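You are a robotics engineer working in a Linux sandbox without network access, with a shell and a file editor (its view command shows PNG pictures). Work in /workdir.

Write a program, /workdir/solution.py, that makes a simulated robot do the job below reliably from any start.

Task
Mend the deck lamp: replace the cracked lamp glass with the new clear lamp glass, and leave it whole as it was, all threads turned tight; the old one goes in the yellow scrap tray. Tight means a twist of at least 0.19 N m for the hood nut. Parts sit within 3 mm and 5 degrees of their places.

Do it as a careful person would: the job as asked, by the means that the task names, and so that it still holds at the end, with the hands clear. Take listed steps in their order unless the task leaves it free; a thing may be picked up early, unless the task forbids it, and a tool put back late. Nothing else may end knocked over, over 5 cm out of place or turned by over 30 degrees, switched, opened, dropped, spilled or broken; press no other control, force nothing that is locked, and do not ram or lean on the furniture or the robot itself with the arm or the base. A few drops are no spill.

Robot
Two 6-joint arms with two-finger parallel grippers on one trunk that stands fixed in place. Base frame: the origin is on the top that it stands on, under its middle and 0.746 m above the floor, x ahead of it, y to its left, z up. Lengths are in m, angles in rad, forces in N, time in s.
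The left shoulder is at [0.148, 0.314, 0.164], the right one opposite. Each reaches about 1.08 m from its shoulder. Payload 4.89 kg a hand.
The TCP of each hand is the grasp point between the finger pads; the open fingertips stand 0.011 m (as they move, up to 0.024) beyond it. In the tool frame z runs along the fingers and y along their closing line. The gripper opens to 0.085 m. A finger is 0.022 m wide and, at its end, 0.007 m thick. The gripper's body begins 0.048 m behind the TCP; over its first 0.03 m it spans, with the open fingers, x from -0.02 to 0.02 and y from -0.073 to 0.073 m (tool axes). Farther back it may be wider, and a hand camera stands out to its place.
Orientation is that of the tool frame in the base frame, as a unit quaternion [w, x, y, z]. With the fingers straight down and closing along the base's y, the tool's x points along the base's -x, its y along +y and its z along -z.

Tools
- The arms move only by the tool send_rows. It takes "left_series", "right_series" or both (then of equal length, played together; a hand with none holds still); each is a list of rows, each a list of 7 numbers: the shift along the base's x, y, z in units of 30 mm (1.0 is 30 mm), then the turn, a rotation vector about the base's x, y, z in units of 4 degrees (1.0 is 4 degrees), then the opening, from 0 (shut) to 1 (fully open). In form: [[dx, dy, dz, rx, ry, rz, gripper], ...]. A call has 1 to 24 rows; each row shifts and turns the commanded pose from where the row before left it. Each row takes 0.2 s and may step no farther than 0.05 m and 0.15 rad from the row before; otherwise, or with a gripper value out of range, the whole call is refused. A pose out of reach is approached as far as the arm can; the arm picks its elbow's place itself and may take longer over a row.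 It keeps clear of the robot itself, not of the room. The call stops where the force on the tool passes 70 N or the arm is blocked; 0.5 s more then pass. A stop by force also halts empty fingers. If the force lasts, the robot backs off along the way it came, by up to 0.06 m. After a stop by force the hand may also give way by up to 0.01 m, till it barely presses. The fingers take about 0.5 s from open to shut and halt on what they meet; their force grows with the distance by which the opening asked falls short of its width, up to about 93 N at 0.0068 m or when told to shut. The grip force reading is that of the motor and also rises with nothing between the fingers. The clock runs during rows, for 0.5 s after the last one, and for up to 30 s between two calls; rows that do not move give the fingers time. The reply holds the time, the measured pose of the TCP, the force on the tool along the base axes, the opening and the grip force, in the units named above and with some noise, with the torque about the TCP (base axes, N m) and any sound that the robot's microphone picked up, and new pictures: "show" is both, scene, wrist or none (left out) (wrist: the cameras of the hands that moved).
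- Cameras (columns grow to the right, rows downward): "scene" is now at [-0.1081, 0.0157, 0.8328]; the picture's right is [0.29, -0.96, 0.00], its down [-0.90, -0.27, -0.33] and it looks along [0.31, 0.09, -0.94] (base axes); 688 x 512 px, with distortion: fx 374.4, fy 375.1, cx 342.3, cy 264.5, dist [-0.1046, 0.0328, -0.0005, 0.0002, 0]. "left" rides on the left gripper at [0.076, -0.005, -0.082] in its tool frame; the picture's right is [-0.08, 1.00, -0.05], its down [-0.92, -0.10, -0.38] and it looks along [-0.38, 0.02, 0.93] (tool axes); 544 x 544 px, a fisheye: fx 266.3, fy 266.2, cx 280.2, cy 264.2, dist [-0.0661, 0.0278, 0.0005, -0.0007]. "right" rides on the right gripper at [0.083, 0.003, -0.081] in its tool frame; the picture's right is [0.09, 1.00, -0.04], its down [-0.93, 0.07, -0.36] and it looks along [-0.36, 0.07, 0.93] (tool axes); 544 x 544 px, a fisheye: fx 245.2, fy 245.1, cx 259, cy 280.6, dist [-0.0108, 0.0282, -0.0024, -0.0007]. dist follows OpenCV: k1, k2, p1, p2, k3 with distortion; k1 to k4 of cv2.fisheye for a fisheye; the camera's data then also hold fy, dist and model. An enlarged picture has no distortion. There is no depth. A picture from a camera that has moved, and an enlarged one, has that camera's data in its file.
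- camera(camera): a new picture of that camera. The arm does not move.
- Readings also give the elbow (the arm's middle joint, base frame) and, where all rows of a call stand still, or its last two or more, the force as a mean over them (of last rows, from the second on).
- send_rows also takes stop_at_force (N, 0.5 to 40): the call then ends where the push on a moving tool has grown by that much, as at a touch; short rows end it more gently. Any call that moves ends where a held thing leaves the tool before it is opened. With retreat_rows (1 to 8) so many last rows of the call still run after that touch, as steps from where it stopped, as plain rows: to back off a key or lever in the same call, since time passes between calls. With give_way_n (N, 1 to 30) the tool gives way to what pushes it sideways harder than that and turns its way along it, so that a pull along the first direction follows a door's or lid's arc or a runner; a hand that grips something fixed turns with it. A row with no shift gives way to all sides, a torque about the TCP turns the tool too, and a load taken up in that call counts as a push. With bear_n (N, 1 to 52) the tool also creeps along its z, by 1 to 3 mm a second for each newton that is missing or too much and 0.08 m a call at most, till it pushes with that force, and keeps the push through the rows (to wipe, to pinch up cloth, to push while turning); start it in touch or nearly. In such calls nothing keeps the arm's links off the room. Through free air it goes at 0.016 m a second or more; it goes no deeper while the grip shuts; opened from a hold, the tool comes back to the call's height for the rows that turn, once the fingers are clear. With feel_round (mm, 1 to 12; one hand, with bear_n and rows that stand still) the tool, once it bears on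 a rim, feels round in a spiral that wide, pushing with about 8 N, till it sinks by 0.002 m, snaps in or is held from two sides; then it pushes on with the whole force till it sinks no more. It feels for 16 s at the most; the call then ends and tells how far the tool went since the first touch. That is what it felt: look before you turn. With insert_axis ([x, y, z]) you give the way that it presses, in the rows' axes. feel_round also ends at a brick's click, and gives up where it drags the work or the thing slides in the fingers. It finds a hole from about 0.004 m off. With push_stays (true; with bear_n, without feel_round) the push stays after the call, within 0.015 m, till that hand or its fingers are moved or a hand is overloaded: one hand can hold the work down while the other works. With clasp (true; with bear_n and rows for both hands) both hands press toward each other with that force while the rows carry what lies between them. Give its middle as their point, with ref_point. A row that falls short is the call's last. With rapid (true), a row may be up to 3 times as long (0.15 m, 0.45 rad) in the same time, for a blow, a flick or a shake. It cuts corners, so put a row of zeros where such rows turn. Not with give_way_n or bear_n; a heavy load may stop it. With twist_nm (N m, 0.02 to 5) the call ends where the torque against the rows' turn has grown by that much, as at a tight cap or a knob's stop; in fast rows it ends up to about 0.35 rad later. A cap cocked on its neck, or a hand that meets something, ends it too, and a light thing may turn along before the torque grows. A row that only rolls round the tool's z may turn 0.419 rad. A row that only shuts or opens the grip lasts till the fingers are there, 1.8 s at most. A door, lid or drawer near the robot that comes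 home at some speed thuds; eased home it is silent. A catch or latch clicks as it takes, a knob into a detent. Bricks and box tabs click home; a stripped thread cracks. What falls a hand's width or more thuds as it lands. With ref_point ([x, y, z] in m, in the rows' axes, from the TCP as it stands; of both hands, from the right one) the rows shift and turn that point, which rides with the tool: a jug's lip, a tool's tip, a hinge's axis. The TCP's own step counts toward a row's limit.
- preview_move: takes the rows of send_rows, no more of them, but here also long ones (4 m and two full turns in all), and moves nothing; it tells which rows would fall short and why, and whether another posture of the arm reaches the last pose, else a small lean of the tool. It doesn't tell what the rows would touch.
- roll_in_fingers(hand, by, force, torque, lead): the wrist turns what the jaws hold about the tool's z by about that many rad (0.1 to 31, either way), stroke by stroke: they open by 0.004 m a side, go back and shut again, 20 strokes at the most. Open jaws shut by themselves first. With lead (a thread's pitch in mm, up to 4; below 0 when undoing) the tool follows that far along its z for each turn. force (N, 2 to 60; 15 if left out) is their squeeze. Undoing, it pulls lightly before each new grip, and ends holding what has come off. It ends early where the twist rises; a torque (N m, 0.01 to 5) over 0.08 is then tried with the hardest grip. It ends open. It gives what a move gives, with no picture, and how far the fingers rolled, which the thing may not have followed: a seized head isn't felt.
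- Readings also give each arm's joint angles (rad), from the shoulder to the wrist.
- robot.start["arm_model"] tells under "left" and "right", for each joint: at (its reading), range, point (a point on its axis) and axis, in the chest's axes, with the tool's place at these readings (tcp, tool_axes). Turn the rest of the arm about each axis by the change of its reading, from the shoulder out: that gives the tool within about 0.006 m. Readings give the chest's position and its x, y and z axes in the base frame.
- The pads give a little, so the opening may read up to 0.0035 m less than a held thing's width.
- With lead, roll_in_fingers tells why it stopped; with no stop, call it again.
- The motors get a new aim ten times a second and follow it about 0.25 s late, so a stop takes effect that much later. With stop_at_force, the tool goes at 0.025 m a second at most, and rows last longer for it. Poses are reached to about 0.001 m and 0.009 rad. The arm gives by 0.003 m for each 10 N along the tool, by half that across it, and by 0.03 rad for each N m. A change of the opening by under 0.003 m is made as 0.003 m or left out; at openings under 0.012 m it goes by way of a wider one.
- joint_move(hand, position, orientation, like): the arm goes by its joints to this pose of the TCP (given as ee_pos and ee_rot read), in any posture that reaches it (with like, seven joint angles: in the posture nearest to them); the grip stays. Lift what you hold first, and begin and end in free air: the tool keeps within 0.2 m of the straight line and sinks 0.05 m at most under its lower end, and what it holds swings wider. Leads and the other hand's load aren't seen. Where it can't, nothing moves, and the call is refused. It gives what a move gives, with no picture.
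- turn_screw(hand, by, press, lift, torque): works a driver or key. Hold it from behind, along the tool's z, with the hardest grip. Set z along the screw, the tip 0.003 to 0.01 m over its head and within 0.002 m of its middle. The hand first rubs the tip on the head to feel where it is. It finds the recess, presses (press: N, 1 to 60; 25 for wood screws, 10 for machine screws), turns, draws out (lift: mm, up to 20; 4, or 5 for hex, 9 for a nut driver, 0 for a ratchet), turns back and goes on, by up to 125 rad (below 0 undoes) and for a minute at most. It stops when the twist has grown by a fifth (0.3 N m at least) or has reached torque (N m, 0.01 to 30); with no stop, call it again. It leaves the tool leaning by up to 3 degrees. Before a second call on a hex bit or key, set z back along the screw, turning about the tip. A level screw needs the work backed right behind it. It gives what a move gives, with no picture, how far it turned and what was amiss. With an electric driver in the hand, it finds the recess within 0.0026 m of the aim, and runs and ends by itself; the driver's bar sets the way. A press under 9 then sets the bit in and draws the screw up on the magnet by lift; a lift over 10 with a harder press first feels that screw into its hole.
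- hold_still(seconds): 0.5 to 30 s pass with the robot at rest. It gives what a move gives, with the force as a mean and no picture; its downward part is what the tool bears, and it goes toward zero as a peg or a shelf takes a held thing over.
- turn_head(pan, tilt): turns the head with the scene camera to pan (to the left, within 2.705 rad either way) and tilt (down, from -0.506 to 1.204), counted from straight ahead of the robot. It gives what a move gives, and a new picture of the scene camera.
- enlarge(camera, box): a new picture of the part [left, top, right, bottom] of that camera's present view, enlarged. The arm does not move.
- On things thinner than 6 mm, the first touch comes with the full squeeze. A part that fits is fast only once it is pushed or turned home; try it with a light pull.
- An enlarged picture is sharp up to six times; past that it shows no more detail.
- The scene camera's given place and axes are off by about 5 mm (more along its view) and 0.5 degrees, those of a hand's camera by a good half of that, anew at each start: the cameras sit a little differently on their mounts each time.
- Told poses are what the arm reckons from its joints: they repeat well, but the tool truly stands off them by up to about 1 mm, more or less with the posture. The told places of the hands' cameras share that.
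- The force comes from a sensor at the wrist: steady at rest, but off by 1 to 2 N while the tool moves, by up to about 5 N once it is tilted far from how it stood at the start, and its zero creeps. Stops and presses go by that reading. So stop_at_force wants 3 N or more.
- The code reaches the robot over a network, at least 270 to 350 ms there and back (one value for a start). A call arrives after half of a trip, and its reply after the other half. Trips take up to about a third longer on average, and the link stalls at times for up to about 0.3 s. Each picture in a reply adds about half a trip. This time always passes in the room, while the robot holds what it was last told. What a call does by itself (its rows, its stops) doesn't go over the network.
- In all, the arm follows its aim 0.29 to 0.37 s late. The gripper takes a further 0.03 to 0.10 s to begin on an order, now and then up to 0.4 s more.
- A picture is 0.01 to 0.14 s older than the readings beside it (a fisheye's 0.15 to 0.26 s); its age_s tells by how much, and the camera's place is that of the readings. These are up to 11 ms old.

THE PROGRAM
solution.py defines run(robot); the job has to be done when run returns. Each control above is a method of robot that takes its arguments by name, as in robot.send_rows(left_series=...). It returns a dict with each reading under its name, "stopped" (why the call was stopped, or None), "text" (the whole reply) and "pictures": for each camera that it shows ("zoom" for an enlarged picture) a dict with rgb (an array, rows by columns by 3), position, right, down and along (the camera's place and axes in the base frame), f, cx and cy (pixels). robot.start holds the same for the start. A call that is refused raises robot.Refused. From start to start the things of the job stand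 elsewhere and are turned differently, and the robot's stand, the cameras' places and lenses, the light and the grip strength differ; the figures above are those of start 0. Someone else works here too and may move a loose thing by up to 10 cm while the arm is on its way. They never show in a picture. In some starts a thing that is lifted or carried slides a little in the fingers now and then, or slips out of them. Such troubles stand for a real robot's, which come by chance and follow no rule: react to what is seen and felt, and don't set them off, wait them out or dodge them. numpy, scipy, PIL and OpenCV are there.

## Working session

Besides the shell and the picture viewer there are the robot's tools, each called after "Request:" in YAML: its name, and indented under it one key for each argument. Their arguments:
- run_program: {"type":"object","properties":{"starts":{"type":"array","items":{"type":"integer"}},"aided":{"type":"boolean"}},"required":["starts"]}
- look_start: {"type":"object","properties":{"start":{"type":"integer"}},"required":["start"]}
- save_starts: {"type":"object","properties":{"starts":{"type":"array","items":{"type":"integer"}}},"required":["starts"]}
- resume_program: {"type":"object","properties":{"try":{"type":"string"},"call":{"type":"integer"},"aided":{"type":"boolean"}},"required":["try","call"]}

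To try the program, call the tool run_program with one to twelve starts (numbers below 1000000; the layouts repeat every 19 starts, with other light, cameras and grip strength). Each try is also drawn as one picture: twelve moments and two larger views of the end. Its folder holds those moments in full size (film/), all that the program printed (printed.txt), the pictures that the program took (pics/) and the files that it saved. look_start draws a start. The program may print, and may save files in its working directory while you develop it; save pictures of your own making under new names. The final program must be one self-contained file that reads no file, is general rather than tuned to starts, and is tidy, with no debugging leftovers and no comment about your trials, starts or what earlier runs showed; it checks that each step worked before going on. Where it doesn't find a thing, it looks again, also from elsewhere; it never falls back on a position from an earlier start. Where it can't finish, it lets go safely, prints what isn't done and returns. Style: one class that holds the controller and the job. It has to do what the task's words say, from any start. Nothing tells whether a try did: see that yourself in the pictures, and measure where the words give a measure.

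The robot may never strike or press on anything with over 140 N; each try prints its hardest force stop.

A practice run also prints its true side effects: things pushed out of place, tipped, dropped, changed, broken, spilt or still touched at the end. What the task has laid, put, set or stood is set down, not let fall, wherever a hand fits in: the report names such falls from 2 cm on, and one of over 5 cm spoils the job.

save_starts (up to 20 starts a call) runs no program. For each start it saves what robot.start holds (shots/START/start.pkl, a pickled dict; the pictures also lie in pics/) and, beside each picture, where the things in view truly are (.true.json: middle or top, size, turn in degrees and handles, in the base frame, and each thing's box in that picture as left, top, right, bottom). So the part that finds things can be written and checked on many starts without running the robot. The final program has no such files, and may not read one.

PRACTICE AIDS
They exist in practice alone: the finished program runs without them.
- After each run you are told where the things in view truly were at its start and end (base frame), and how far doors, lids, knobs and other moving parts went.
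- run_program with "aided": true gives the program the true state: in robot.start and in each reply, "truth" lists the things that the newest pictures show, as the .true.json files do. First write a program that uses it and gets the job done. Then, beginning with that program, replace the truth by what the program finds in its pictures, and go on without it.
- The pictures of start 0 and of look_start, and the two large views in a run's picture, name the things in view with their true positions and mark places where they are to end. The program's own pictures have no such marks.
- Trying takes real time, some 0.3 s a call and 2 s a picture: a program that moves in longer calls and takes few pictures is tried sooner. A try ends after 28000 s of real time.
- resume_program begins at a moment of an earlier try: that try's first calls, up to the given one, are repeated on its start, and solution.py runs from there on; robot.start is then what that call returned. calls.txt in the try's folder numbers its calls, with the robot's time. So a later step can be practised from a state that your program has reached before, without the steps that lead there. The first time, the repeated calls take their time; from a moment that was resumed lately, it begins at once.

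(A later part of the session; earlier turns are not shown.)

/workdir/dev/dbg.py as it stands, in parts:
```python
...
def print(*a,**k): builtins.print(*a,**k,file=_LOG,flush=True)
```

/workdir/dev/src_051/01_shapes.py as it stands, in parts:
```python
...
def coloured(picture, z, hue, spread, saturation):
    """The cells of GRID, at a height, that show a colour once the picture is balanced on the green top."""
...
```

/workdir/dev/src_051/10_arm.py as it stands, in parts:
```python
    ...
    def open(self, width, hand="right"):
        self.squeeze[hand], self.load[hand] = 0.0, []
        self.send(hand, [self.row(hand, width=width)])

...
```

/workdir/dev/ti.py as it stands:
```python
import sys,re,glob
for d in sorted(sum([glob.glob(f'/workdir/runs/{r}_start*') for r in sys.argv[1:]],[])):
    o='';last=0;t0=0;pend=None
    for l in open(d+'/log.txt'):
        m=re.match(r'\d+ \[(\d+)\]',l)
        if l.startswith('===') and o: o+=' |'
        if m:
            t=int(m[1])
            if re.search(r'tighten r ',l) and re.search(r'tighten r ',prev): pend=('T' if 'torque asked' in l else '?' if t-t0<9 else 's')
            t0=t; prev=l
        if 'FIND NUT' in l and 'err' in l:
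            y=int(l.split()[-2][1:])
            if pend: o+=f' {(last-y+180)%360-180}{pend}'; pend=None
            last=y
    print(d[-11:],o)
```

```bash
cd /workdir/dev; python3 ti.py 053; awk '/^=== 9/,0' ../runs/053_start79/log.txt | cut -c1-190 | head -120
```

```text
53_start100 
053_start71 
053_start74 
053_start79 
053_start82 
053_start86 
053_start93 
053_start94 
053_start96 
053_start97 
053_start98 
053_start99 
=== 9 put on the clear glass
218 [455] surround.open r p[359.8 -286.4 541.6] y-0.0 [0.  0.2] F[-0.3 -0.3  0.2] T0.01 w72.3 g0 
219 [460] surround.travel r p[142.2 209.4 124.0] y120.0 [-0.1 -0.1] F[-0.1 -0.3  0.6] T0.03 w72.3 g0 
220   FIND GLASS r ok 0.73 [141.9 208.6 81.8] a[-0.8 0.0 0.0] s0.960 d[-0.7 -1.4 -0.2] err[-0.1 0.6 -0.2] y-124 t0
221 [462] surround.travel r p[141.3 208.6 115.0] y120.0 [-0.3  0. ] F[-0.1 -0.6  0.4] T0.03 w72.3 g0 
222 [465] surround.line.shift r p[141.6 208.8 74.9] y120.0 [-0.1  0.1] F[-0.3 -0.5  0.7] T0.04 w72.3 g0 
223   FIND GLASS r ok 0.63 [141.8 208.6 81.6] a[-0.8 0.0 0.0] s0.960 d[-0.1 -0.0 -0.2] err[-0.2 0.6 -0.4] y-124 t0
224 [468] lift r p[141.6 208.8 75.1] y120.0 [-0.1  0.1] F[-0.3 -0.6  2.4] T0.02 w58.4 g20 
225 [469] lift.shift r p[141.2 208.4 81.9] y120.0 [-0.1  0.1] F[-0.7  0.2 -1.1] T0.0 w58.4 g20 
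226 [470] lift.shift r p[141.3 208.6 94.2] y120.0 [-0.1  0.1] F[ 0.1 -0.6 -1.1] T0.02 w58.4 g20 
227 [472] put_on.put_on.carry.travel r p[87.4 164.7 181.5] y133.8 [-0.  -0.1] F[-0.1  0.   0.6] T0.02 w53.6 g0 stopped in row 5 (right hand): the held thing left the tool; the comma
228 [474] release.open r p[87.4 164.7 181.6] y133.8 [-0.2 -0.3] F[-0.1  0.   0.4] T0.01 w68.5 g0 
229 [476] release.line.shift r p[87.1 164.8 230.0] y133.8 [-0.2 -0.2] F[-0.6 -0.4  0.2] T0.01 w68.5 g0 
230 [481] search.scans.rest.travel r p[360.0 -286.8 542.2] y-0.0 [0.1 0. ] F[0.  0.  0.2] T0.01 w68.5 g0 
231   FIND GLASS s ok 0.53 [129.6 52.3 82.0] a[-46.2 0.0 0.0] s0.960 d[42.0 -112.2 0.0] err[92.6 -76.7 15.0] y-51 t90
232   FIND GLASS s NONE 0.37 [128.5 51.3 82.0] a[-46.2 0.0 0.0] s0.960 d[-1.1 -1.0 0.0] err[91.5 -77.7 15.0] y-51 t90
233   FIND GLASS s NONE 0.22 [36.4 129.4 82.0] a[-46.2 0.0 0.0] s0.960 d[-51.3 -35.1 0.0] err[-0.6 0.4 15.0] y-51 t90
234   FIND GLASS s NONE 0.23 [43.4 135.3 82.0] a[-46.2 0.0 0.0] s0.960 d[7.0 5.9 0.0] err[6.4 6.3 15.0] y-51 t90
235   FIND GLASS s ok 0.55 [129.4 52.6 82.0] a[-46.2 0.0 0.0] s0.960 d[41.8 -112.0 0.0] err[92.4 -76.4 15.0] y-51 t90
236   FIND GLASS s NONE 0.37 [130.1 54.3 82.0] a[-46.2 0.0 0.0] s0.960 d[0.7 1.8 0.0] err[93.1 -74.7 15.0] y-51 t90
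237   FIND LYING_GLASS s ok 0.53 [69.4 156.2 28.4] a[38.4 0.0 90.0] s0.960 d[-18.2 -8.4 0.0] err[32.4 27.2 -38.6] y-51 t90
238   FIND LYING_GLASS s ok 0.52 [69.8 156.6 28.4] a[38.8 0.0 90.0] s0.960 d[0.3 0.4 0.0] err[32.8 27.6 -38.6] y-51 t90
239   FIND LYING_GLASS s ok 0.57 [4.7 104.5 28.4] a[-140.4 0.0 90.0] s0.960 d[-83.0 -60.1 0.0] err[-32.3 -24.5 -38.6] y-51 t90
240   FIND LYING_GLASS s ok 0.58 [4.1 103.7 28.4] a[-141.3 0.0 90.0] s0.960 d[-0.6 -0.8 0.0] err[-32.9 -25.3 -38.6] y-51 t90
241   FIND GLASS s NONE 0.21 [31.3 427.8 82.0] a[-46.2 0.0 0.0] s0.960 d[-56.3 113.3 0.0] err[-5.7 298.8 15.0] y-51 t90
242   FIND GLASS s NONE 0.13 [31.2 429.4 82.0] a[-46.2 0.0 0.0] s0.960 d[-0.1 1.6 0.0] err[-5.8 300.4 15.0] y-51 t90
243   FIND GLASS s NONE 0.14 [108.1 450.1 82.0] a[-46.2 0.0 0.0] s0.960 d[-129.6 -14.5 0.0] err[71.1 321.1 15.0] y-51 t90
244   FIND GLASS s NONE 0.11 [108.1 450.4 82.0] a[-46.2 0.0 0.0] s0.960 d[0.1 0.3 0.0] err[71.1 321.4 15.0] y-51 t90
245   FIND GLASS s ok 0.52 [129.5 51.9 82.0] a[-46.2 0.0 0.0] s0.960 d[-108.1 -112.7 0.0] err[92.5 -77.1 15.0] y-51 t90
246   FIND GLASS s NONE 0.34 [128.6 51.2 82.0] a[-46.2 0.0 0.0] s0.960 d[-0.9 -0.6 0.0] err[91.6 -77.8 15.0] y-51 t90
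247   FIND GLASS s ok 0.49 [129.5 52.5 82.0] a[-46.2 0.0 0.0] s0.960 d[41.9 38.0 0.0] err[92.5 -76.5 15.0] y-51 t90
248   FIND GLASS s NONE 0.36 [130.1 54.4 82.0] a[-46.2 0.0 0.0] s0.960 d[0.6 1.9 0.0] err[93.1 -74.6 15.0] y-51 t90
249   FIND GLASS s NONE 0.23 [270.5 -160.6 82.0] a[-46.2 0.0 0.0] s0.960 d[-17.1 -25.1 0.0] err[190.5 55.4 -4.0] y-89 t0
250   FIND GLASS s NONE 0.20 [271.5 -159.4 82.0] a[-46.2 0.0 0.0] s0.960 d[1.0 1.2 0.0] err[191.5 56.6 -4.0] y-89 t0
251   FIND LYING_GLASS s ok 0.53 [-61.6 396.5 28.4] a[-1.2 0.0 90.0] s0.960 d[-149.2 82.0 0.0] err[-98.6 267.5 -38.6] y-51 t90
252   FIND LYING_GLASS s ok 0.57 [-61.8 397.4 28.4] a[-1.1 0.0 90.0] s0.960 d[-0.2 0.9 0.0] err[-98.8 268.4 -38.6] y-51 t90
253   FIND LYING_GLASS s NONE 0.29 [118.4 405.6 28.4] a[-27.4 0.0 90.0] s0.960 d[-119.2 -58.9 0.0] err[81.4 276.6 -38.6] y-51 t90
254   FIND LYING_GLASS s NONE 0.22 [115.3 405.3 28.4] a[-28.7 0.0 90.0] s0.960 d[-3.2 -0.4 0.0] err[78.3 276.3 -38.6] y-51 t90
255   FIND LYING_GLASS s ok 0.44 [123.4 52.3 28.4] a[-159.9 0.0 90.0] s0.960 d[-114.2 -112.3 0.0] err[86.4 -76.7 -38.6] y-51 t90
256   FIND LYING_GLASS s NONE 0.32 [122.8 46.0 28.4] a[-147.1 0.0 90.0] s0.960 d[-0.6 -6.2 0.0] err[85.8 -83.0 -38.6] y-51 t90
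257   FIND LYING_GLASS s ok 0.54 [4.6 104.6 28.4] a[-140.5 0.0 90.0] s0.960 d[-83.0 90.1 0.0] err[-32.4 -24.4 -38.6] y-51 t90
258   FIND LYING_GLASS s ok 0.62 [4.0 103.7 28.4] a[-141.4 0.0 90.0] s0.960 d[-0.6 -0.9 0.0] err[-33.0 -25.3 -38.6] y-51 t90
259   FIND LYING_GLASS s ok 0.46 [407.3 -66.3 28.4] a[-93.1 0.0 90.0] s0.960 d[119.7 69.1 0.0] err[327.3 149.7 -57.6] y-89 t0
260   FIND LYING_GLASS s ok 0.51 [409.1 -58.0 28.4] a[-91.5 0.0 90.0] s0.960 d[1.8 8.3 0.0] err[329.1 158.0 -57.6] y-89 t0
261 [514] recover.search.scans.travel r p[87.2 265.0 249.7] y89.9 [-0.2  0. ] F[ 0.  -0.5  0.4] T0.02 w68.5 g0 
262   FIND GLASS r ok 0.50 [133.3 66.0 82.0] a[-46.2 0.0 0.0] s0.960 d[46.6 -121.6 0.0] err[96.3 -63.0 15.0] y-51 t90
263   FIND GLASS r ok 0.51 [131.4 68.9 82.0] a[-46.2 0.0 0.0] s0.960 d[-1.9 2.9 0.0] err[94.4 -60.1 15.0] y-51 t90
264   FIND LYING_GLASS r NONE 0.41 [109.4 105.1 28.4] a[119.9 0.0 90.0] s0.960 d[22.8 -82.5 0.0] err[72.4 -23.9 -38.6] y-51 t90
265   FIND LYING_GLASS r NONE 0.41 [109.1 106.8 28.4] a[119.8 0.0 90.0] s0.960 d[-0.3 1.7 0.0] err[72.1 -22.2 -38.6] y-51 t90
266 [522] recover.search.scans.travel r p[37.7 164.3 249.6] y170.0 [-0.1  0.4] F[-0.4 -0.2  0.3] T0.02 w68.5 g0 
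267   FIND GLASS r ok 0.65 [138.1 64.0 82.0] a[-46.2 0.0 0.0] s0.960 d[24.1 -85.7 0.0] err[101.1 -65.0 15.0] y-51 t90
268   FIND GLASS r NONE 0.39 [136.8 66.1 82.0] a[-46.2 0.0 0.0] s0.960 d[-1.2 2.0 0.0] err[99.8 -62.9 15.0] y-51 t90
269   FIND LYING_GLASS r ok 0.47 [68.8 159.1 28.4] a[36.7 0.0 90.0] s0.960 d[-45.2 9.4 0.0] err[31.8 30.1 -38.6] y-51 t90
270   FIND LYING_GLASS r ok 0.58 [70.1 154.9 28.4] a[38.9 0.0 90.0] s0.960 d[1.3 -4.2 0.0] err[33.1 25.9 -38.6] y-51 t90
271 [530] recover.search.scans.travel r p[187.7 164.3 249.5] y20.1 [-0.1 -0.1] F[-0.4 -0.2  0.7] T0.02 w68.5 g0 
272   FIND GLASS r NONE 0.17 [-14.3 6.2 82.0] a[-46.2 0.0 0.0] s0.960 d[-129.2 -132.3 0.0] err[-51.3 -122.8 15.0] y-51 t90
273   FIND GLASS r NONE 0.14 [-6.9 3.4 82.0] a[-46.2 0.0 0.0] s0.960 d[7.5 -2.8 0.0] err[-43.9 -125.6 15.0] y-51 t90
274   FIND LYING_GLASS r NONE 0.42 [121.2 62.2 28.4] a[-205.2 0.0 90.0] s0.960 d[6.3 -76.3 0.0] err[84.2 -66.8 -38.6] y-51 t90
275   FIND LYING_GLASS r NONE 0.25 [124.2 67.4 28.4] a[-222.4 0.0 90.0] s0.960 d[3.0 5.2 0.0] err[87.2 -61.6 -38.6] y-51 t90
276 [539] recover.search.scans.travel r p[167.0 284.4 249.8] y150.0 [-0.  -0.1] F[ 0.1 -0.2  0.6] T0.02 w68.5 g0 
277   FIND GLASS r NONE 0.18 [153.6 95.2 82.0] a[-46.2 0.0 0.0] s0.960 d[-80.2 -150.0 0.0] err[116.6 -33.8 15.0] y-51 t90
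278   FIND GLASS r NONE 0.16 [154.6 85.2 82.0] a[-46.2 0.0 0.0] s0.960 d[1.1 -10.0 0.0] err[117.6 -43.8 15.0] y-51 t90
279   FIND LYING_GLASS r ok 0.44 [119.8 105.6 28.4] a[101.7 0.0 90.0] s0.960 d[-113.9 -139.6 0.0] err[82.8 -23.4 -38.6] y-51 t90
280   FIND LYING_GLASS r NONE 0.27 [113.1 106.7 28.4] a[105.3 0.0 90.0] s0.960 d[-6.7 1.1 0.0] err[76.1 -22.3 -38.6] y-51 t90
281 [544] surround.open r p[167.2 284.4 249.7] y149.9 [ 0. -0.] F[ 0.1 -0.5  0.4] T0.01 w72.3 g0 
  GRIP clear glass room -3 lean 0.00
282 [547] surround.travel r p[47.1 138.1 99.3] y-141.4 [0.1 0. ] F[-0.2 -0.3  0.6] T0.01 w72.3 g0 
283   FIND LYING_GLASS r ok 0.51 [70.1 155.4 28.1] a[38.8 0.0 90.0] s0.960 d[1.5 0.2 -0.3] err[33.1 26.4 -38.9] y-51 t90
284 [549] surround.travel r p[48.5 138.0 91.6] y-141.5 [0. 0.] F[-0.1 -0.2  0.6] T0.02 w72.3 g0 
285 [552] surround.line.shift r p[48.6 139.3 41.2] y-141.5 [0.1 0. ] F[-0.1 -0.7  0.5] T0.02 w72.3 g0 stopped in row 11 (right hand): the force on the tool changed by as mu
286 [554] surround.line.shift r p[49.5 137.7 99.6] y-141.5 [0.1 0. ] F[-0.2 -0.2  0.3] T0.01 w72.3 g0 
  GRIP clear glass room -4 lean -0.20
287 [555] surround.travel r p[60.4 147.1 99.6] y-141.0 [-9.1 -7.1] F[-1.  -0.5  0.5] T0.0 w72.3 g0 
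288   FIND LYING_GLASS r ok 0.57 [69.9 155.4 27.8] a[38.9 0.0 90.0] s0.960 d[-0.2 0.0 -0.3] err[32.9 26.4 -39.2] y-51 t90
289 [557] surround.travel r p[58.4 145.3 90.4] y-141.0 [-9.1 -7.1] F[-0.8 -0.2  0.4] T0.02 w72.3 g0 
290 [560] surround.line.shift r p[50.8 139.8 42.0] y-141.0 [-9.1 -7.2] F[-1.7  0.8  1.3] T0.01 w72.3 g0 stopped in row 11 (right hand): the force on the tool changed by as mu
291 [562] surround.line.shift r p[60.3 147.0 98.0] y-141.0 [-9.  -7.1] F[-0.8 -0.5  0.1] T-0.01 w72.3 g0 
  GRIP clear glass room -4 lean 0.00
292 [563] surround.travel r p[49.2 138.0 99.4] y-141.1 [-0.1 -0. ] F[0.1 0.  0.1] T0.02 w72.3 g0 
293   FIND LYING_GLASS r ok 0.53 [69.9 155.3 28.3] a[39.0 0.0 90.0] s0.960 d[0.1 -0.2 0.5] err[32.9 26.3 -38.7] y-51 t90
294 [565] surround.travel r p[49.3 138.1 90.7] y-141.1 [-0.1 -0. ] F[-0.2 -0.3  0.7] T0.02 w72.3 g0 
295 [568] surround.line.shift r p[49.2 138.6 40.6] y-141.1 [-0.1 -0.1] F[-0.8  0.3  1.9] T0.05 w72.3 g0 
296   FIND LYING_GLASS r ok 0.61 [69.6 155.3 27.7] a[39.0 0.0 90.0] s0.960 d[-0.3 -0.0 -0.7] err[32.6 26.3 -39.3] y-51 t90
297 [570] lift r p[49.3 138.4 39.8] y-141.0 [ 0.1 -0.2] F[-0.4 -0.3  1.5] T0.02 w57.6 g20 
298 [572] lift.shift r p[49.2 138.0 47.4] y-141.0 [ 0.1 -0.2] F[-0.2 -0.2 -0.6] T0.01 w57.6 g20 
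299 [573] lift.shift r p[49.3 138.0 59.6] y-141.0 [ 0.1 -0.2] F[-0.2 -0.7 -1.3] T-0.01 w57.6 g20 
  NOROUTE right 0.018 [-0.6866  0.2461  0.0695  1.2453  0.7132  0.2499] [(np.float64(0.0034), (53, 9)), (np.float64(0.0211), (57, 7))] {'mast': 1, 'tank': 1, 'fittings': 2, 'posts': 2, 'righ
  NOROUTE right 0.008 [-0.6866  0.2461  0.0695  1.2453  0.7132  0.2499] [(np.float64(0.0034), (53, 9)), (np.float64(0.0211), (57, 7))] {'mast': 1, 'tank': 1, 'fittings': 2, 'posts': 2, 'righ
  NOROUTE right 0.018 [-0.8117  0.2431  0.0706  1.284   0.8325  0.196 ] [(np.float64(0.0034), (53, 9)), (np.float64(0.0211), (57, 7))] {'mast': 1, 'tank': 1, 'fittings': 2, 'posts': 2, 'righ
  NOROUTE right 0.008 [-0.8117  0.2431  0.0706  1.284   0.8325  0.196 ] [(np.float64(0.0034), (53, 9)), (np.float64(0.0211), (57, 7))] {'mast': 1, 'tank': 1, 'fittings': 2, 'posts': 2, 'righ
  NOROUTE right 0.018 [-0.6698  0.3052  0.0693  1.2389  0.6972  0.2583] [(np.float64(0.0034), (53, 9)), (np.float64(0.0211), (57, 7))] {'mast': 1, 'tank': 1, 'fittings': 2, 'posts': 2, 'righ
  NOROUTE right 0.008 [-0.6698  0.3052  0.0693  1.2389  0.6972  0.2583] [(np.float64(0.0034), (53, 9)), (np.float64(0.0211), (57, 7))] {'mast': 1, 'tank': 1, 'fittings': 2, 'posts': 2, 'righ
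  NOROUTE right 0.018 [-1.0945  0.2044  0.0677  1.1938  0.6045  0.3149] [(np.float64(0.0034), (53, 9)), (np.float64(0.0211), (57, 7))] {'mast': 1, 'tank': 1, 'fittings': 2, 'posts': 2, 'righ
  NOROUTE right 0.008 [-1.0945  0.2044  0.0677  1.1938  0.6045  0.3149] [(np.float64(0.0034), (53, 9)), (np.float64(0.0211), (57, 7))] {'mast': 1, 'tank': 1, 'fittings': 2, 'posts': 2, 'righ
Traceback (most recent call last):
  File "solution.py", line 1434, in run
    step()
    ~~~~^^
  File "solution.py", line 1523, in run
    def run(): log(f'=== {i} {t}'); self.dump(f's{i}'); s()
                                                        ~^^
  File "solution.py", line 1377, in fit
    self.bring(name, self.put_on)
    ~~~~~~~~~~^^^^^^^^^^^^^^^^^^^
  File "solution.py", line 1072, in bring
    self.stand_up(name)
    ~~~~~~~~~~~~~^^^^^^
  File "solution.py", line 1019, in stand_up
    raise RuntimeError(f"the {name} cannot be stood up")
RuntimeError: the clear glass cannot be stood up

300 [605] let_go.let_go.lift_hand.shift r p[49.5 138.8 39.8] y-141.0 [ 0.1 -0.1] F[-0.1 -0.8  0.5] T0.01 w57.6 g20 stopped in row 7 (right hand): the force on the tool changed by as muc
301 [607] let_go.let_go.lift_hand.open r p[49.2 138.1 39.8] y-141.0 [ 0.1 -0.1] F[-0.2 -0.6  0.7] T0.02 w65.9 g0 
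302 [610] let_go.let_go.lift_hand.shift r p[49.3 137.8 99.9] y-141.0 [ 0.1 -0.1] F[-0.2 -0.5  0.4] T0.01 w65.9 g0 
```

```bash
cd /workdir/dev; awk '/^=== 12/,0' ../runs/053_start93/log.txt | cut -c1-190 | head -90
```

```text
=== 12 screw on the left nut
  HOLD [-1.709  0.171  0.024 -0.071  2.557  1.734]
389 [835] surround.open r p[153.8 58.1 192.8] y89.0 [0. 0.] F[ 0.4 -0.8 -1. ] T-0.04 w42.5 g0 
390 [837] surround.travel r p[279.6 -48.2 50.9] y90.2 [ 0.  -0.2] F[-0.3  0.   0.6] T-0.05 w42.5 g0 
      L [-2.   0.9 27.9]
391   FIND NUT r NONE 0.11 [289.2 -45.4 3.7] a[-90.0 0.0 0.0] s0.994 d[9.6 2.5 -4.8] err[103.2 44.6 -20.3] y-18 t90
392 [842] search.scans.rest.travel r p[359.9 -286.1 542.3] y0.2 [-0.1  0.2] F[ 0.3 -0.5 -0.4] T-0.04 w42.5 g0 
393   FIND NUT s NONE 0.35 [182.8 -88.5 8.3] a[-90.0 0.0 0.0] s0.994 d[-96.8 -40.5 0.0] err[-3.2 1.5 -15.7] y-18 t90
394   FIND NUT s NONE 0.33 [182.9 -88.2 8.3] a[-90.0 0.0 0.0] s0.994 d[0.1 0.3 0.0] err[-3.1 1.8 -15.7] y-18 t90
395 [846] search.scans.let_lamp_go.shift l p[88.8 133.7 80.2] y13.5  F[ 1.8  0.8 -0.7] T-0.21 w0.0 g24 
396 [852] scans.let_lamp_go.rest.travel l p[-193.2 324.2 661.0] y-124.8  F[-0.4  0.1  0.1] T0.0 w0.0 g25 
397 [853] scans.let_lamp_go.rest.travel l p[-186.0 345.8 691.0] y-131.5  F[-0.2  0.4  0.1] T0.0 w0.0 g25 
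398   FIND NUT s NONE 0.20 [347.6 -85.7 8.3] a[-90.0 0.0 0.0] s0.994 d[68.0 -37.7 0.0] err[161.6 4.3 -15.7] y-18 t90
399   FIND NUT s NONE 0.21 [357.5 -78.7 8.3] a[-90.0 0.0 0.0] s0.994 d[10.0 6.9 0.0] err[171.5 11.3 -15.7] y-18 t90
400   FIND NUT s NONE 0.38 [182.3 -90.1 8.3] a[-90.0 0.0 0.0] s0.994 d[-97.3 -42.2 0.0] err[-3.7 -0.1 -15.7] y-18 t90
401   FIND NUT s NONE 0.34 [183.2 -88.2 8.3] a[-90.0 0.0 0.0] s0.994 d[0.9 2.0 0.0] err[-2.8 1.8 -15.7] y-18 t90
402   FIND LYING_NUT s NONE 0.35 [349.3 -99.0 7.3] a[-99.9 0.0 90.0] s0.994 d[69.7 -51.0 0.0] err[163.3 -9.0 -16.7] y-18 t90
403   FIND LYING_NUT s ok 0.51 [359.3 -91.5 7.3] a[-103.0 0.0 90.0] s0.994 d[10.0 7.5 0.0] err[173.3 -1.5 -16.7] y-18 t90
404   FIND LYING_NUT s ok 0.77 [183.2 -95.5 7.3] a[-111.0 0.0 90.0] s0.994 d[-96.4 -47.5 0.0] err[-2.8 -5.5 -16.7] y-18 t90
405   FIND LYING_NUT s ok 0.85 [183.0 -95.3 7.3] a[-110.9 0.0 90.0] s0.994 d[-0.2 0.2 0.0] err[-3.0 -5.3 -16.7] y-18 t90
  GRIP left nut room -5 lean 0.00
406 [864] surround.travel r p[186.6 -85.0 63.4] y69.2 [0.  0.2] F[ 0.3 -0.9  0. ] T-0.03 w42.5 g0 
407   FIND LYING_NUT r ok 0.47 [184.3 -96.6 5.4] a[-107.6 0.0 90.0] s0.994 d[1.3 -1.3 -1.9] err[-1.7 -6.6 -18.6] y-18 t90
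408 [866] surround.travel r p[187.5 -85.5 55.5] y69.2 [-0.1  0.1] F[-0.5 -0.5  0.5] T-0.01 w42.5 g0 
409 [868] surround.line.shift r p[187.1 -85.7 43.7] y69.2 [0.  0.2] F[ 0.4 -0.4  2.2] T-0.03 w42.5 g0 stopped in row 5 (right hand): the force on the tool changed by as muc
410 [869] surround.line.shift r p[188.2 -85.8 62.5] y69.2 [-0.1  0.1] F[ 0.3 -0.2 -1. ] T-0.03 w42.5 g0 
  GRIP left nut room -4 lean 0.00
411 [870] surround.travel r p[188.3 -85.7 62.5] y72.4 [ 0.1 -0.3] F[ 0.1 -0.4 -1. ] T-0.04 w42.5 g0 
412   FIND LYING_NUT r ok 0.47 [185.5 -91.0 -3.5] a[-106.0 0.0 90.0] s0.994 d[1.2 5.6 -8.9] err[-0.5 -1.0 -27.5] y-18 t90
413 [872] surround.travel r p[189.1 -79.5 55.0] y72.4 [ 0.1 -0.3] F[-0.3 -0.5  0.1] T-0.03 w42.5 g0 
414 [875] surround.line.shift r p[189.2 -79.9 15.6] y72.4 [-0.  -0.3] F[0.  0.  1.4] T-0.01 w42.5 g1 stopped in row 9 (right hand): the force on the tool changed by as muc
415 [876] surround.line.shift r p[188.5 -79.8 63.5] y72.4 [-0.1 -0.1] F[ 0.2 -0.7  0.2] T-0.03 w42.5 g0 
  GRIP left nut room -6 lean 0.00
416 [882] surround.travel r p[186.4 -87.5 82.2] y-92.3 [-0.1 -0.1] F[ 0.  -0.4 -0.8] T-0.03 w42.5 g0 
417 [883] surround.travel r p[185.6 -88.6 63.5] y-105.8 [-0.2 -0.1] F[0.5 0.7 0.4] T-0.01 w42.5 g0 
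418   FIND LYING_NUT r ok 0.72 [188.6 -83.4 5.5] a[72.0 0.0 90.0] s0.994 d[-1.0 -6.7 9.0] err[2.6 6.6 -18.5] y-18 t90
419 [885] surround.travel r p[185.0 -93.8 55.9] y-105.8 [-0.1 -0.1] F[-0.1 -0.2  0.4] T-0.02 w42.5 g0 
420 [887] surround.line.shift r p[185.6 -93.7 43.3] y-105.8 [ 0.  -0.3] F[ 0.6 -0.6  1.7] T-0.02 w42.5 g0 stopped in row 5 (right hand): the force on the tool changed by as muc
421 [888] surround.line.shift r p[184.4 -94.0 63.2] y-105.8 [-0.1 -0.1] F[ 0.8  0.  -0.6] T-0.02 w42.5 g0 
  GRIP left nut room -7 lean -0.20
422 [894] surround.travel r p[193.7 -95.7 67.3] y43.6 [2.9 8.9] F[ 1.3 -0.6  0.2] T0.01 w42.5 g0 
423 [896] surround.travel r p[182.9 -98.0 62.3] y72.0 [ 3.5 11. ] F[ 1.6 -0.4  1.1] T0.03 w42.5 g0 
424   FIND LYING_NUT r NONE 0.40 [183.8 -97.8 6.8] a[251.1 0.0 90.0] s0.994 d[-0.2 -0.2 1.3] err[-2.2 -7.8 -17.2] y-18 t90
425 [900] search.scans.rest.travel r p[359.4 -285.8 542.4] y-0.1 [-0.  -0.1] F[ 0.3  0.1 -0.3] T-0.02 w42.5 g0 
426   FIND NUT s NONE 0.35 [182.0 -90.2 8.3] a[252.0 0.0 0.0] s0.994 d[-2.0 7.3 0.0] err[-4.0 -0.2 -15.7] y-18 t90
427   FIND NUT s NONE 0.34 [183.2 -88.1 8.3] a[252.0 0.0 0.0] s0.994 d[1.1 2.1 0.0] err[-2.8 1.9 -15.7] y-18 t90
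428   FIND NUT s NONE 0.33 [183.3 -88.2 8.3] a[252.0 0.0 0.0] s0.994 d[-0.7 9.4 0.0] err[-2.7 1.8 -15.7] y-18 t90
429   FIND NUT s NONE 0.34 [183.0 -88.0 8.3] a[252.0 0.0 0.0] s0.994 d[-0.3 0.1 0.0] err[-3.0 2.0 -15.7] y-18 t90
430   FIND NUT s NONE 0.38 [182.8 -88.6 8.3] a[252.0 0.0 0.0] s0.994 d[-1.2 8.9 0.0] err[-3.2 1.4 -15.7] y-18 t90
431   FIND NUT s NONE 0.34 [182.9 -88.1 8.3] a[252.0 0.0 0.0] s0.994 d[0.1 0.5 0.0] err[-3.1 1.9 -15.7] y-18 t90
432   FIND LYING_NUT s ok 0.82 [187.9 -81.7 7.3] a[431.7 0.0 90.0] s0.994 d[3.9 15.8 0.0] err[1.9 8.3 -16.7] y-18 t90
433   FIND LYING_NUT s ok 0.84 [187.9 -81.7 7.3] a[431.7 0.0 90.0] s0.994 d[0.0 0.1 0.0] err[1.9 8.3 -16.7] y-18 t90
434   FIND LYING_NUT s ok 0.80 [188.4 -81.7 7.3] a[72.0 0.0 90.0] s0.994 d[4.4 15.9 0.0] err[2.4 8.3 -16.7] y-18 t90
435   FIND LYING_NUT s ok 0.83 [187.9 -81.6 7.3] a[71.7 0.0 90.0] s0.994 d[-0.5 0.0 0.0] err[1.9 8.4 -16.7] y-18 t90
  GRIP left nut room -5 lean -0.20
436 [912] surround.travel r p[182.6 -95.7 63.1] y71.5 [ 3.5 10.8] F[0.9 0.1 0.9] T0.0 w42.5 g0 
437   FIND LYING_NUT r NONE 0.40 [184.4 -96.8 5.7] a[612.2 0.0 90.0] s0.994 d[1.2 -1.0 -1.6] err[-1.6 -6.8 -18.3] y-18 t90
438 [916] search.scans.rest.travel r p[358.9 -286.5 542.1] y0.1 [-0.1 -0. ] F[-0.1 -0.3 -1. ] T-0.04 w42.5 g0 
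439   FIND NUT s NONE 0.37 [182.4 -89.0 8.3] a[611.7 0.0 0.0] s0.994 d[-0.8 6.8 0.0] err[-3.6 1.0 -15.7] y-18 t90
440   FIND NUT s NONE 0.35 [183.1 -88.3 8.3] a[611.7 0.0 0.0] s0.994 d[0.6 0.7 0.0] err[-2.9 1.7 -15.7] y-18 t90
441   FIND NUT s NONE 0.34 [182.9 -88.4 8.3] a[611.7 0.0 0.0] s0.994 d[-0.3 7.5 0.0] err[-3.1 1.6 -15.7] y-18 t90
442   FIND NUT s NONE 0.34 [182.9 -88.2 8.3] a[611.7 0.0 0.0] s0.994 d[-0.1 0.2 0.0] err[-3.1 1.8 -15.7] y-18 t90
443   FIND NUT s NONE 0.37 [70.6 -104.2 8.3] a[611.7 0.0 0.0] s0.994 d[-112.6 -8.4 0.0] err[-115.4 -14.2 -15.7] y-18 t90
444   FIND NUT s NONE 0.28 [74.2 -106.5 8.3] a[611.7 0.0 0.0] s0.994 d[3.5 -2.2 0.0] err[-111.8 -16.5 -15.7] y-18 t90
445   FIND LYING_NUT s ok 0.84 [187.8 -81.7 7.3] a[719.7 0.0 90.0] s0.994 d[4.6 14.2 0.0] err[1.8 8.3 -16.7] y-18 t90
446   FIND LYING_NUT s NONE 0.37 [190.8 -91.1 7.3] a[710.7 0.0 90.0] s0.994 d[2.9 -9.4 0.0] err[4.8 -1.1 -16.7] y-18 t90
447   FIND LYING_NUT s ok 0.78 [188.6 -81.8 7.3] a[719.7 0.0 90.0] s0.994 d[5.3 14.1 0.0] err[2.6 8.2 -16.7] y-18 t90
448   FIND LYING_NUT s NONE 0.38 [195.0 -91.3 7.3] a[711.6 0.0 90.0] s0.994 d[6.4 -9.5 0.0] err[9.0 -1.3 -16.7] y-18 t90
449   FIND NUT s NONE 0.37 [182.0 -90.0 8.3] a[611.7 0.0 0.0] s0.994 d[-1.3 -144.2 0.0] err[-4.0 -0.0 -15.7] y-18 t90
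450   FIND NUT s NONE 0.35 [183.2 -88.2 8.3] a[611.7 0.0 0.0] s0.994 d[1.2 1.8 0.0] err[-2.8 1.8 -15.7] y-18 t90
451   FIND NUT s NONE 0.41 [414.1 112.6 8.3] a[611.7 0.0 0.0] s0.994 d[80.9 -91.6 0.0] err[260.1 54.6 -141.7] y-115 t0
452   FIND NUT s NONE 0.39 [413.9 112.5 8.3] a[611.7 0.0 0.0] s0.994 d[-0.3 -0.1 0.0] err[259.9 54.5 -141.7] y-115 t0
453   FIND NUT s NONE 0.37 [183.2 -88.2 8.3] a[611.7 0.0 0.0] s0.994 d[-150.0 7.7 0.0] err[-2.8 1.8 -15.7] y-18 t90
454   FIND NUT s NONE 0.34 [183.0 -88.2 8.3] a[611.7 0.0 0.0] s0.994 d[-0.2 -0.0 0.0] err[-3.0 1.8 -15.7] y-18 t90
455   FIND NUT s NONE 0.38 [70.7 -103.9 8.3] a[611.7 0.0 0.0] s0.994 d[-112.6 142.0 0.0] err[-115.3 -13.9 -15.7] y-18 t90
456   FIND NUT s NONE 0.28 [74.2 -106.5 8.3] a[611.7 0.0 0.0] s0.994 d[3.5 -2.6 0.0] err[-111.8 -16.5 -15.7] y-18 t90
457   FIND NUT s NONE 0.06 [233.8 -245.9 8.3] a[611.7 0.0 0.0] s0.994 d[-149.4 150.0 0.0] err[47.8 -155.9 -15.7] y-18 t90
458   FIND NUT s NONE 0.08 [228.3 -235.9 8.3] a[611.7 0.0 0.0] s0.994 d[-5.5 10.0 0.0] err[42.3 -145.9 -15.7] y-18 t90
459   FIND LYING_NUT s ok 0.73 [188.0 -81.6 7.3] a[431.8 0.0 90.0] s0.994 d[4.8 -135.7 0.0] err[2.0 8.4 -16.7] y-18 t90
460   FIND LYING_NUT s ok 0.85 [187.8 -81.7 7.3] a[431.8 0.0 90.0] s0.994 d[-0.2 -0.1 0.0] err[1.8 8.3 -16.7] y-18 t90
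461   FIND LYING_NUT s ok 0.44 [471.2 104.5 7.3] a[608.5 0.0 90.0] s0.994 d[138.0 -99.7 0.0] err[317.2 46.5 -142.7] y-115 t0
462   FIND LYING_NUT s NONE 0.36 [471.8 103.8 7.3] a[612.1 0.0 90.0] s0.994 d[0.5 -0.7 0.0] err[317.8 45.8 -142.7] y-115 t0
463   FIND LYING_NUT s ok 0.78 [188.1 -81.8 7.3] a[431.8 0.0 90.0] s0.994 d[-145.1 14.1 0.0] err[2.1 8.2 -16.7] y-18 t90
464   FIND LYING_NUT s ok 0.85 [188.0 -81.7 7.3] a[431.8 0.0 90.0] s0.994 d[-0.1 0.1 0.0] err[2.0 8.3 -16.7] y-18 t90
465   FIND LYING_NUT s ok 0.74 [183.9 -95.8 7.3] a[608.9 0.0 90.0] s0.994 d[0.7 150.0 0.0] err[-2.1 -5.8 -16.7] y-18 t90
466   FIND LYING_NUT s ok 0.85 [182.9 -95.4 7.3] a[609.1 0.0 90.0] s0.994 d[-1.0 0.5 0.0] err[-3.1 -5.4 -16.7] y-18 t90
467   FIND LYING_NUT s NONE 0.09 [246.7 -501.0 7.3] a[658.6 0.0 90.0] s0.994 d[-136.6 -105.2 0.0] err[60.7 -411.0 -16.7] y-18 t90
468   FIND LYING_NUT s NONE 0.09 [246.5 -502.7 7.3] a[654.6 0.0 90.0] s0.994 d[-0.1 -1.7 0.0] err[60.5 -412.7 -16.7] y-18 t90
Traceback (most recent call last):
  File "solution.py", line 1434, in run
```

```bash
cd /workdir/dev; grep TRAY ../runs/053_start94/log.txt; awk '/^=== 7/,0' ../runs/053_start94/log.txt | cut -c1-190 | head -70
```

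```text
  TRAY True ((122.67941284179688, -171.828125), (149.36854553222656, 171.67782592773438), 85.76361083984375)
  TRAY True ((122.84263610839844, -170.20303344726562), (150.47377014160156, 172.41786193847656), 85.91438293457031)
  TRAY True ((150.0, -140.0), (132.93606567382812, 200.81832885742188), 45.0)
  TRAY True ((123.18587493896484, -170.21243286132812), (150.3329315185547, 172.68331909179688), 86.18592071533203)
  TRAY True ((140.92262268066406, -126.521484375), (123.33029174804688, 175.78851318359375), 15.5241117477417)
  TRAY True ((123.4630355834961, -170.59144592285156), (150.45643615722656, 172.41357421875), 86.42366790771484)
  TRAY True ((139.74118041992188, -125.83527374267578), (120.17948150634766, 176.14755249023438), 12.52880859375)
  TRAY True ((123.26902770996094, -170.23348999023438), (149.90379333496094, 173.2728271484375), 85.91438293457031)
  TRAY True ((129.06884765625, -97.04264068603516), (120.70372772216797, 113.37446594238281), 13.240520477294922)
  TRAY True ((123.41116333007812, -170.24365234375), (149.90379333496094, 172.9878387451172), 85.91438293457031)
  TRAY True ((142.38967895507812, -123.00283813476562), (118.6197738647461, 174.0756072998047), 15.52410888671875)
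  TRAY True ((123.55329132080078, -170.25381469726562), (149.90379333496094, 172.70285034179688), 85.91438293457031)
  TRAY True ((142.6849365234375, -144.49317932128906), (127.34077453613281, 215.355712890625), 20.556045532226562)
  TRAY True ((123.11675262451172, -170.365478515625), (150.18878173828125, 172.41786193847656), 85.91438293457031)
  TRAY True ((144.5205535888672, -146.0548095703125), (124.99994659423828, 216.7602081298828), 20.556045532226562)
  TRAY True ((123.56343841552734, -170.11166381835938), (150.18878173828125, 172.70285034179688), 85.91438293457031)
  TRAY True ((139.83529663085938, -126.25880432128906), (120.17948150634766, 177.01527404785156), 12.52880859375)
  TRAY True ((123.37646484375, -170.10585021972656), (150.3251495361328, 173.94766235351562), 85.60128784179688)
=== 7 take off the cracked glass
198 [432] surround.open r p[312.1 -191.9 102.1] y150.0 [-0.5  0.6] F[ 0.3 -0.1 -0.7] T-0.01 w74.4 g0 
199 [437] surround.travel r p[144.6 133.7 171.4] y85.8 [ -0.8 -14.5] F[-0.1  0.2  0. ] T0.04 w74.4 g0 
200   FIND GLASS r ok 0.77 [143.6 120.1 131.4] a[-4.2 0.0 0.0] s0.993 d[0.0 0.2 0.4] err[0.6 -0.9 0.4] y-94 t0
201 [438] surround.travel r p[144.9 131.5 164.3] y85.8 [ -0.8 -14.5] F[ 0.2  0.  -0.2] T0.04 w74.4 g0 
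202 [441] surround.line.shift r p[143.9 121.1 124.3] y85.8 [ -0.8 -14.5] F[-0.5  0.6 -0.2] T0.06 w74.4 g0 
203   FIND GLASS r ok 0.80 [143.4 120.4 130.8] a[-4.2 0.0 0.0] s0.993 d[-0.2 0.3 -0.5] err[0.4 -0.6 -0.2] y-94 t0
204 [443] lift r p[143.8 121.0 124.6] y85.8 [ -0.8 -14.5] F[0.  0.4 0.2] T0.03 w58.3 g26 
205 [445] lift.shift r p[143.8 120.5 138.3] y85.8 [ -0.8 -14.5] F[ 0.  -0.2 -1.9] T0.0 w58.3 g26 
206 [447] lift.shift r p[143.6 120.9 183.7] y85.8 [ -0.8 -14.5] F[ 0.2  0.1 -1.9] T0.02 w58.3 g27 
207 [452] lay_down.carry.travel r p[120.1 -167.7 133.9] y90.1 [  0.4 -14.4] F[ 0.5  0.3 -1.6] T0.02 w58.3 g26 
208   FIND GLASS r ok 0.79 [120.2 -168.2 140.3] a[-89.9 -0.1 -0.2] s0.993 d[0.5 0.2 0.1] err[0.2 -0.2 0.3] y-90 t0
  TRAY True ((150.0, -140.0), (132.93606567382812, 200.81832885742188), 45.0)
210 [458] lay_down.rest.travel r p[359.7 -286.8 542.4] y0.1 [ 0.2 -0.2] F[-0.3  0.2 -1.4] T0.0 w58.3 g26 
      L [-2.1  0.4 24.2]
  TRAY True ((123.18587493896484, -170.21243286132812), (150.3329315185547, 172.68331909179688), 86.18592071533203)
212 [463] lay_down.carry.travel r p[123.7 -168.1 133.7] y90.0 [  0.8 -14.2] F[-0.1  0.1 -1.4] T0.03 w58.3 g27 
213   FIND GLASS r ok 0.78 [123.8 -168.8 140.4] a[-89.9 0.2 0.2] s0.993 d[-0.0 -0.2 0.3] err[-0.2 -0.8 -0.6] y-90 t1
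  TRAY True ((140.92262268066406, -126.521484375), (123.33029174804688, 175.78851318359375), 15.5241117477417)
215 [469] lay_down.rest.travel r p[359.8 -286.9 542.2] y-0.1 [ 0.1 -0.1] F[ 0.  -0.3 -1.6] T0.0 w58.3 g26 
  TRAY True ((123.4630355834961, -170.59144592285156), (150.45643615722656, 172.41357421875), 86.42366790771484)
217 [474] lay_down.carry.travel r p[123.2 -167.6 133.6] y90.0 [  0.9 -14.1] F[ 0.2  0.5 -1.6] T0.02 w58.3 g26 
218   FIND GLASS r ok 0.79 [123.5 -168.2 139.9] a[-89.9 0.2 0.3] s0.993 d[0.2 0.1 -0.4] err[-0.5 -0.2 -0.1] y-90 t1
  TRAY True ((139.74118041992188, -125.83527374267578), (120.17948150634766, 176.14755249023438), 12.52880859375)
220 [481] lay_down.rest.travel r p[360.2 -286.1 542.2] y0.0 [ 0.1 -0.1] F[-0.1 -0.4 -1.6] T0.02 w58.3 g27 
      L [-1.9  0.2 23.5]
  TRAY True ((123.26902770996094, -170.23348999023438), (149.90379333496094, 173.2728271484375), 85.91438293457031)
222 [486] lay_down.carry.travel r p[119.3 -167.6 133.6] y90.1 [  0.9 -14.4] F[ 0.   0.8 -1.8] T0.04 w58.3 g26 
223   FIND GLASS r ok 0.79 [119.4 -168.1 140.3] a[-89.7 0.4 -0.2] s0.993 d[-0.1 0.1 0.4] err[-0.6 -0.1 -0.7] y-89 t1
  TRAY True ((129.06884765625, -97.04264068603516), (120.70372772216797, 113.37446594238281), 13.240520477294922)
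225 [492] lay_down.rest.travel r p[360.1 -286.1 542.4] y-0.1 [-0.2 -0.2] F[-0.4 -0.1 -1.7] T-0.01 w58.3 g27 
  TRAY True ((123.41116333007812, -170.24365234375), (149.90379333496094, 172.9878387451172), 85.91438293457031)
Traceback (most recent call last):
  File "solution.py", line 1434, in run
    step()
    ~~~~^^
  File "solution.py", line 1523, in run
    def run(): log(f'=== {i} {t}'); self.dump(f's{i}'); s()
                                                        ~^^
  File "solution.py", line 1359, in remove
    self.bring(name, self.lay_down, self.unscrew if name in NUTS else None)
    ~~~~~~~~~~^^^^^^^^^^^^^^^^^^^^^^^^^^^^^^^^^^^^^^^^^^^^^^^^^^^^^^^^^^^^^
  File "solution.py", line 1075, in bring
    elif put(name):
         ~~~^^^^^^
  File "solution.py", line 1003, in lay_down
    raise RuntimeError(f"the {name} cannot be set down")
RuntimeError: the cracked glass cannot be set down

227 [497] empty_hand.lay_down.carry.travel r p[123.5 -167.7 133.4] y89.8 [  0.8 -13.8] F[ 0.1 -0.1 -1.2] T0.03 w58.3 g26 
228   FIND GLASS r ok 0.78 [123.9 -168.2 139.9] a[-90.1 0.3 0.4] s0.993 d[0.3 0.1 -0.2] err[-0.1 -0.2 -0.1] y-90 t1
  TRAY True ((142.38967895507812, -123.00283813476562), (118.6197738647461, 174.0756072998047), 15.52410888671875)
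230 [504] empty_hand.lay_down.rest.travel r p[359.9 -286.2 542.4] y0.1 [ 0.  -0.2] F[-0.2  0.1 -1.8] T0.0 w58.3 g27 
      L [-1.6 -0.3 23.4]
  TRAY True ((123.55329132080078, -170.25381469726562), (149.90379333496094, 172.70285034179688), 85.91438293457031)
232 [509] empty_hand.lay_down.carry.travel r p[118.6 -168.0 134.0] y90.1 [  0.9 -14.1] F[ 0.   0.3 -1.4] T0.06 w58.3 g26 
233   FIND GLASS r ok 0.78 [118.9 -168.5 140.2] a[-89.7 0.4 0.2] s0.993 d[-0.1 0.0 -0.3] err[-0.1 -0.5 -0.8] y-89 t1
  TRAY True ((142.6849365234375, -144.49317932128906), (127.34077453613281, 215.355712890625), 20.556045532226562)
235 [515] empty_hand.lay_down.rest.travel r p[359.9 -285.7 542.0] y-0.0 [0.2 0.1] F[ 0.2  0.  -1.6] T0.02 w58.3 g26 
  TRAY True ((123.11675262451172, -170.365478515625), (150.18878173828125, 172.41786193847656), 85.91438293457031)
237 [520] empty_hand.lay_down.carry.travel r p[119.7 -167.7 134.4] y89.8 [  0.8 -14.2] F[ 0.3 -0.2 -1.1] T0.04 w58.3 g26 
238   FIND GLASS r ok 0.78 [119.9 -168.5 139.9] a[-90.1 0.2 0.1] s0.993 d[-0.1 -0.3 -0.7] err[-0.1 -0.5 -0.1] y-90 t1
  TRAY True ((144.5205535888672, -146.0548095703125), (124.99994659423828, 216.7602081298828), 20.556045532226562)
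240 [526] empty_hand.lay_down.rest.travel r p[359.9 -286.5 542.0] y-0.0 [ 0.  -0.1] F[ 0.1 -0.2 -1.9] T0.0 w58.3 g26 
      L [-1.4 -0.2 22.9]
  TRAY True ((123.56343841552734, -170.11166381835938), (150.18878173828125, 172.70285034179688), 85.91438293457031)
242 [532] empty_hand.lay_down.carry.travel r p[123.2 -167.5 134.8] y90.1 [  0.9 -14.1] F[ 0.4 -0.2 -1.3] T0.02 w58.3 g26 
243   FIND GLASS r ok 0.79 [123.2 -168.1 141.1] a[-89.7 0.3 0.0] s0.993 d[-0.2 0.1 0.8] err[-0.8 -0.1 0.1] y-89 t1
  TRAY True ((139.83529663085938, -126.25880432128906), (120.17948150634766, 177.01527404785156), 12.52880859375)
245 [538] empty_hand.lay_down.rest.travel r p[360.1 -285.8 542.4] y0.2 [ 0.1 -0.1] F[-0.1 -0.8 -1.8] T-0.01 w58.3 g26 
```

```bash
cd /workdir/runs/053_start94; ls pics | grep -E "^(20[5-9]|21[0-9]|22[0-9])"; ls pics | grep right.png | tail -12; ls ../053_start93/film; ls ../053_start93/*.b64 | tail -5;  ls ../053_start79/*.b64 | tail -5; ls *.b64 | tail -4
```

```text
211_zoom.json
211_zoom.png
221_zoom.json
221_zoom.png
224_zoom.json
224_zoom.png
000_right.png
248_right.png
253_right.png
258_right.png
263_right.png
268_right.png
273_right.png
278_right.png
283_right.png
00_0s.png
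01_25s.png
02_63s.png
03_102s.png
04_148s.png
05_219s.png
06_347s.png
07_481s.png
08_598s.png
09_704s.png
10_830s.png
11_947s.png
../053_start93/state_0313_puton.b64
../053_start93/state_0321_screw.b64
../053_start93/state_0377_tighten.b64
../053_start93/state_0388_s12.b64
../053_start93/state_0468_fail.b64
../053_start79/state_0194_s7.b64
../053_start79/state_0211_s8.b64
../053_start79/state_0217_s9.b64
../053_start79/state_0226_puton.b64
../053_start79/state_0299_fail.b64
state_0113_s5.b64
state_0180_s6.b64
state_0197_s7.b64
state_0226_fail.b64
```

```bash
cd /workdir/dev; cat base.py | head -40; cat > t94.py <<'EOF'
import glob,json,numpy as np,cv2,sys
src=''.join(open(f).read() for f in sorted(glob.glob('/workdir/dev/src/*.py')))
exec(src)
def load(f):
    d=json.load(open(f[:-4]+'.json')); d={k:(np.array(v) if isinstance(v,list) else v) for k,v in d.items()}; d['rgb']=cv2.imread(f)[...,::-1].copy(); return d
if __name__=='__main__':
    out=[]
    for f in ['/workdir/runs/053_start94/pics/248_right.png','/workdir/runs/053_start94/pics/263_right.png']:
        p=load(f); print(p.keys())
        m=coloured(p,.022,44,14,.42)
        out.append(np.hstack([p['rgb'][...,::-1],cv2.resize(np.dstack([m[30:160,90:220]]*3).astype(np.uint8)*255,(544,544),interpolation=0)]))
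    cv2.imwrite('/tmp/a.png',np.vstack(out))
EOF
python3 t94.py
```

```text
import numpy as np, cv2, json, pickle
from scipy.spatial.transform import Rotation as Rot
np.set_printoptions(precision=4, suppress=True, linewidth=150)

def down(yaw, tilt=0.0):
    """tool frame: fingers down, yaw about base z; tilt about tool y"""
    return Rot.from_rotvec([0,0,yaw]).as_matrix() @ np.diag([-1.,1,-1]) @ Rot.from_rotvec([0,tilt,0]).as_matrix()
def q2R(q): return Rot.from_quat([q[1],q[2],q[3],q[0]]).as_matrix()
def R2q(R):
    q=Rot.from_matrix(R).as_quat(); return [float(q[3]),float(q[0]),float(q[1]),float(q[2])]
def cam_R(p): return np.array([p['right'],p['down'],p['along']],float)
def project(p, X):
    X=np.asarray(X,float); c=(X-np.asarray(p['position']))@cam_R(p).T
    x,y,z=c[...,0],c[...,1],c[...,2]
    m=p.get('model'); fy=p.get('fy',p['f'])
    if m=='fisheye':
        r=np.hypot(x,y)+1e-12; t=np.arctan2(r,z); k=p['dist']
        d=t*(1+k[0]*t**2+k[1]*t**4+k[2]*t**6+k[3]*t**8); u,v=x*d/r,y*d/r
    else:
        u,v=x/z,y/z
        if m:
            k=p['dist']; r2=u*u+v*v; g=1+k[0]*r2+k[1]*r2**2+k[4]*r2**3
            u,v=u*g+2*k[2]*u*v+k[3]*(r2+2*u*u), v*g+k[2]*(r2+2*v*v)+2*k[3]*u*v
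    return np.stack([p['f']*u+p['cx'],fy*v+p['cy']],-1)
def rays(p, uv):
    uv=np.asarray(uv,float); m=p.get('model'); fy=p.get('fy',p['f'])
    a,b=(uv[...,0]-p['cx'])/p['f'],(uv[...,1]-p['cy'])/fy
    if m=='fisheye':
        d=np.hypot(a,b)+1e-12; t=d.copy(); k=p['dist']
        for _ in range(12): t=d/(1+k[0]*t**2+k[1]*t**4+k[2]*t**6+k[3]*t**8)
        c=np.stack([a/d*np.sin(t),b/d*np.sin(t),np.cos(t)],-1)
    else:
        u,v=a,b
        if m:
            k=p['dist']
            for _ in range(12):
                r2=u*u+v*v; g=1+k[0]*r2+k[1]*r2**2+k[4]*r2**3
                u,v=(a-2*k[2]*u*v-k[3]*(r2+2*u*u))/g,(b-k[2]*(r2+2*v*v)-2*k[3]*u*v)/g
        c=np.stack([u,v,np.ones_like(u)],-1); c/=np.linalg.norm(c,axis=-1,keepdims=True)
    return c@cam_R(p)
dict_keys(['position', 'right', 'down', 'along', 'f', 'cx', 'cy', 'fy', 'dist', 'model', 'age_s', 'rgb'])
dict_keys(['position', 'right', 'down', 'along', 'f', 'cx', 'cy', 'fy', 'dist', 'model', 'age_s', 'rgb'])
```

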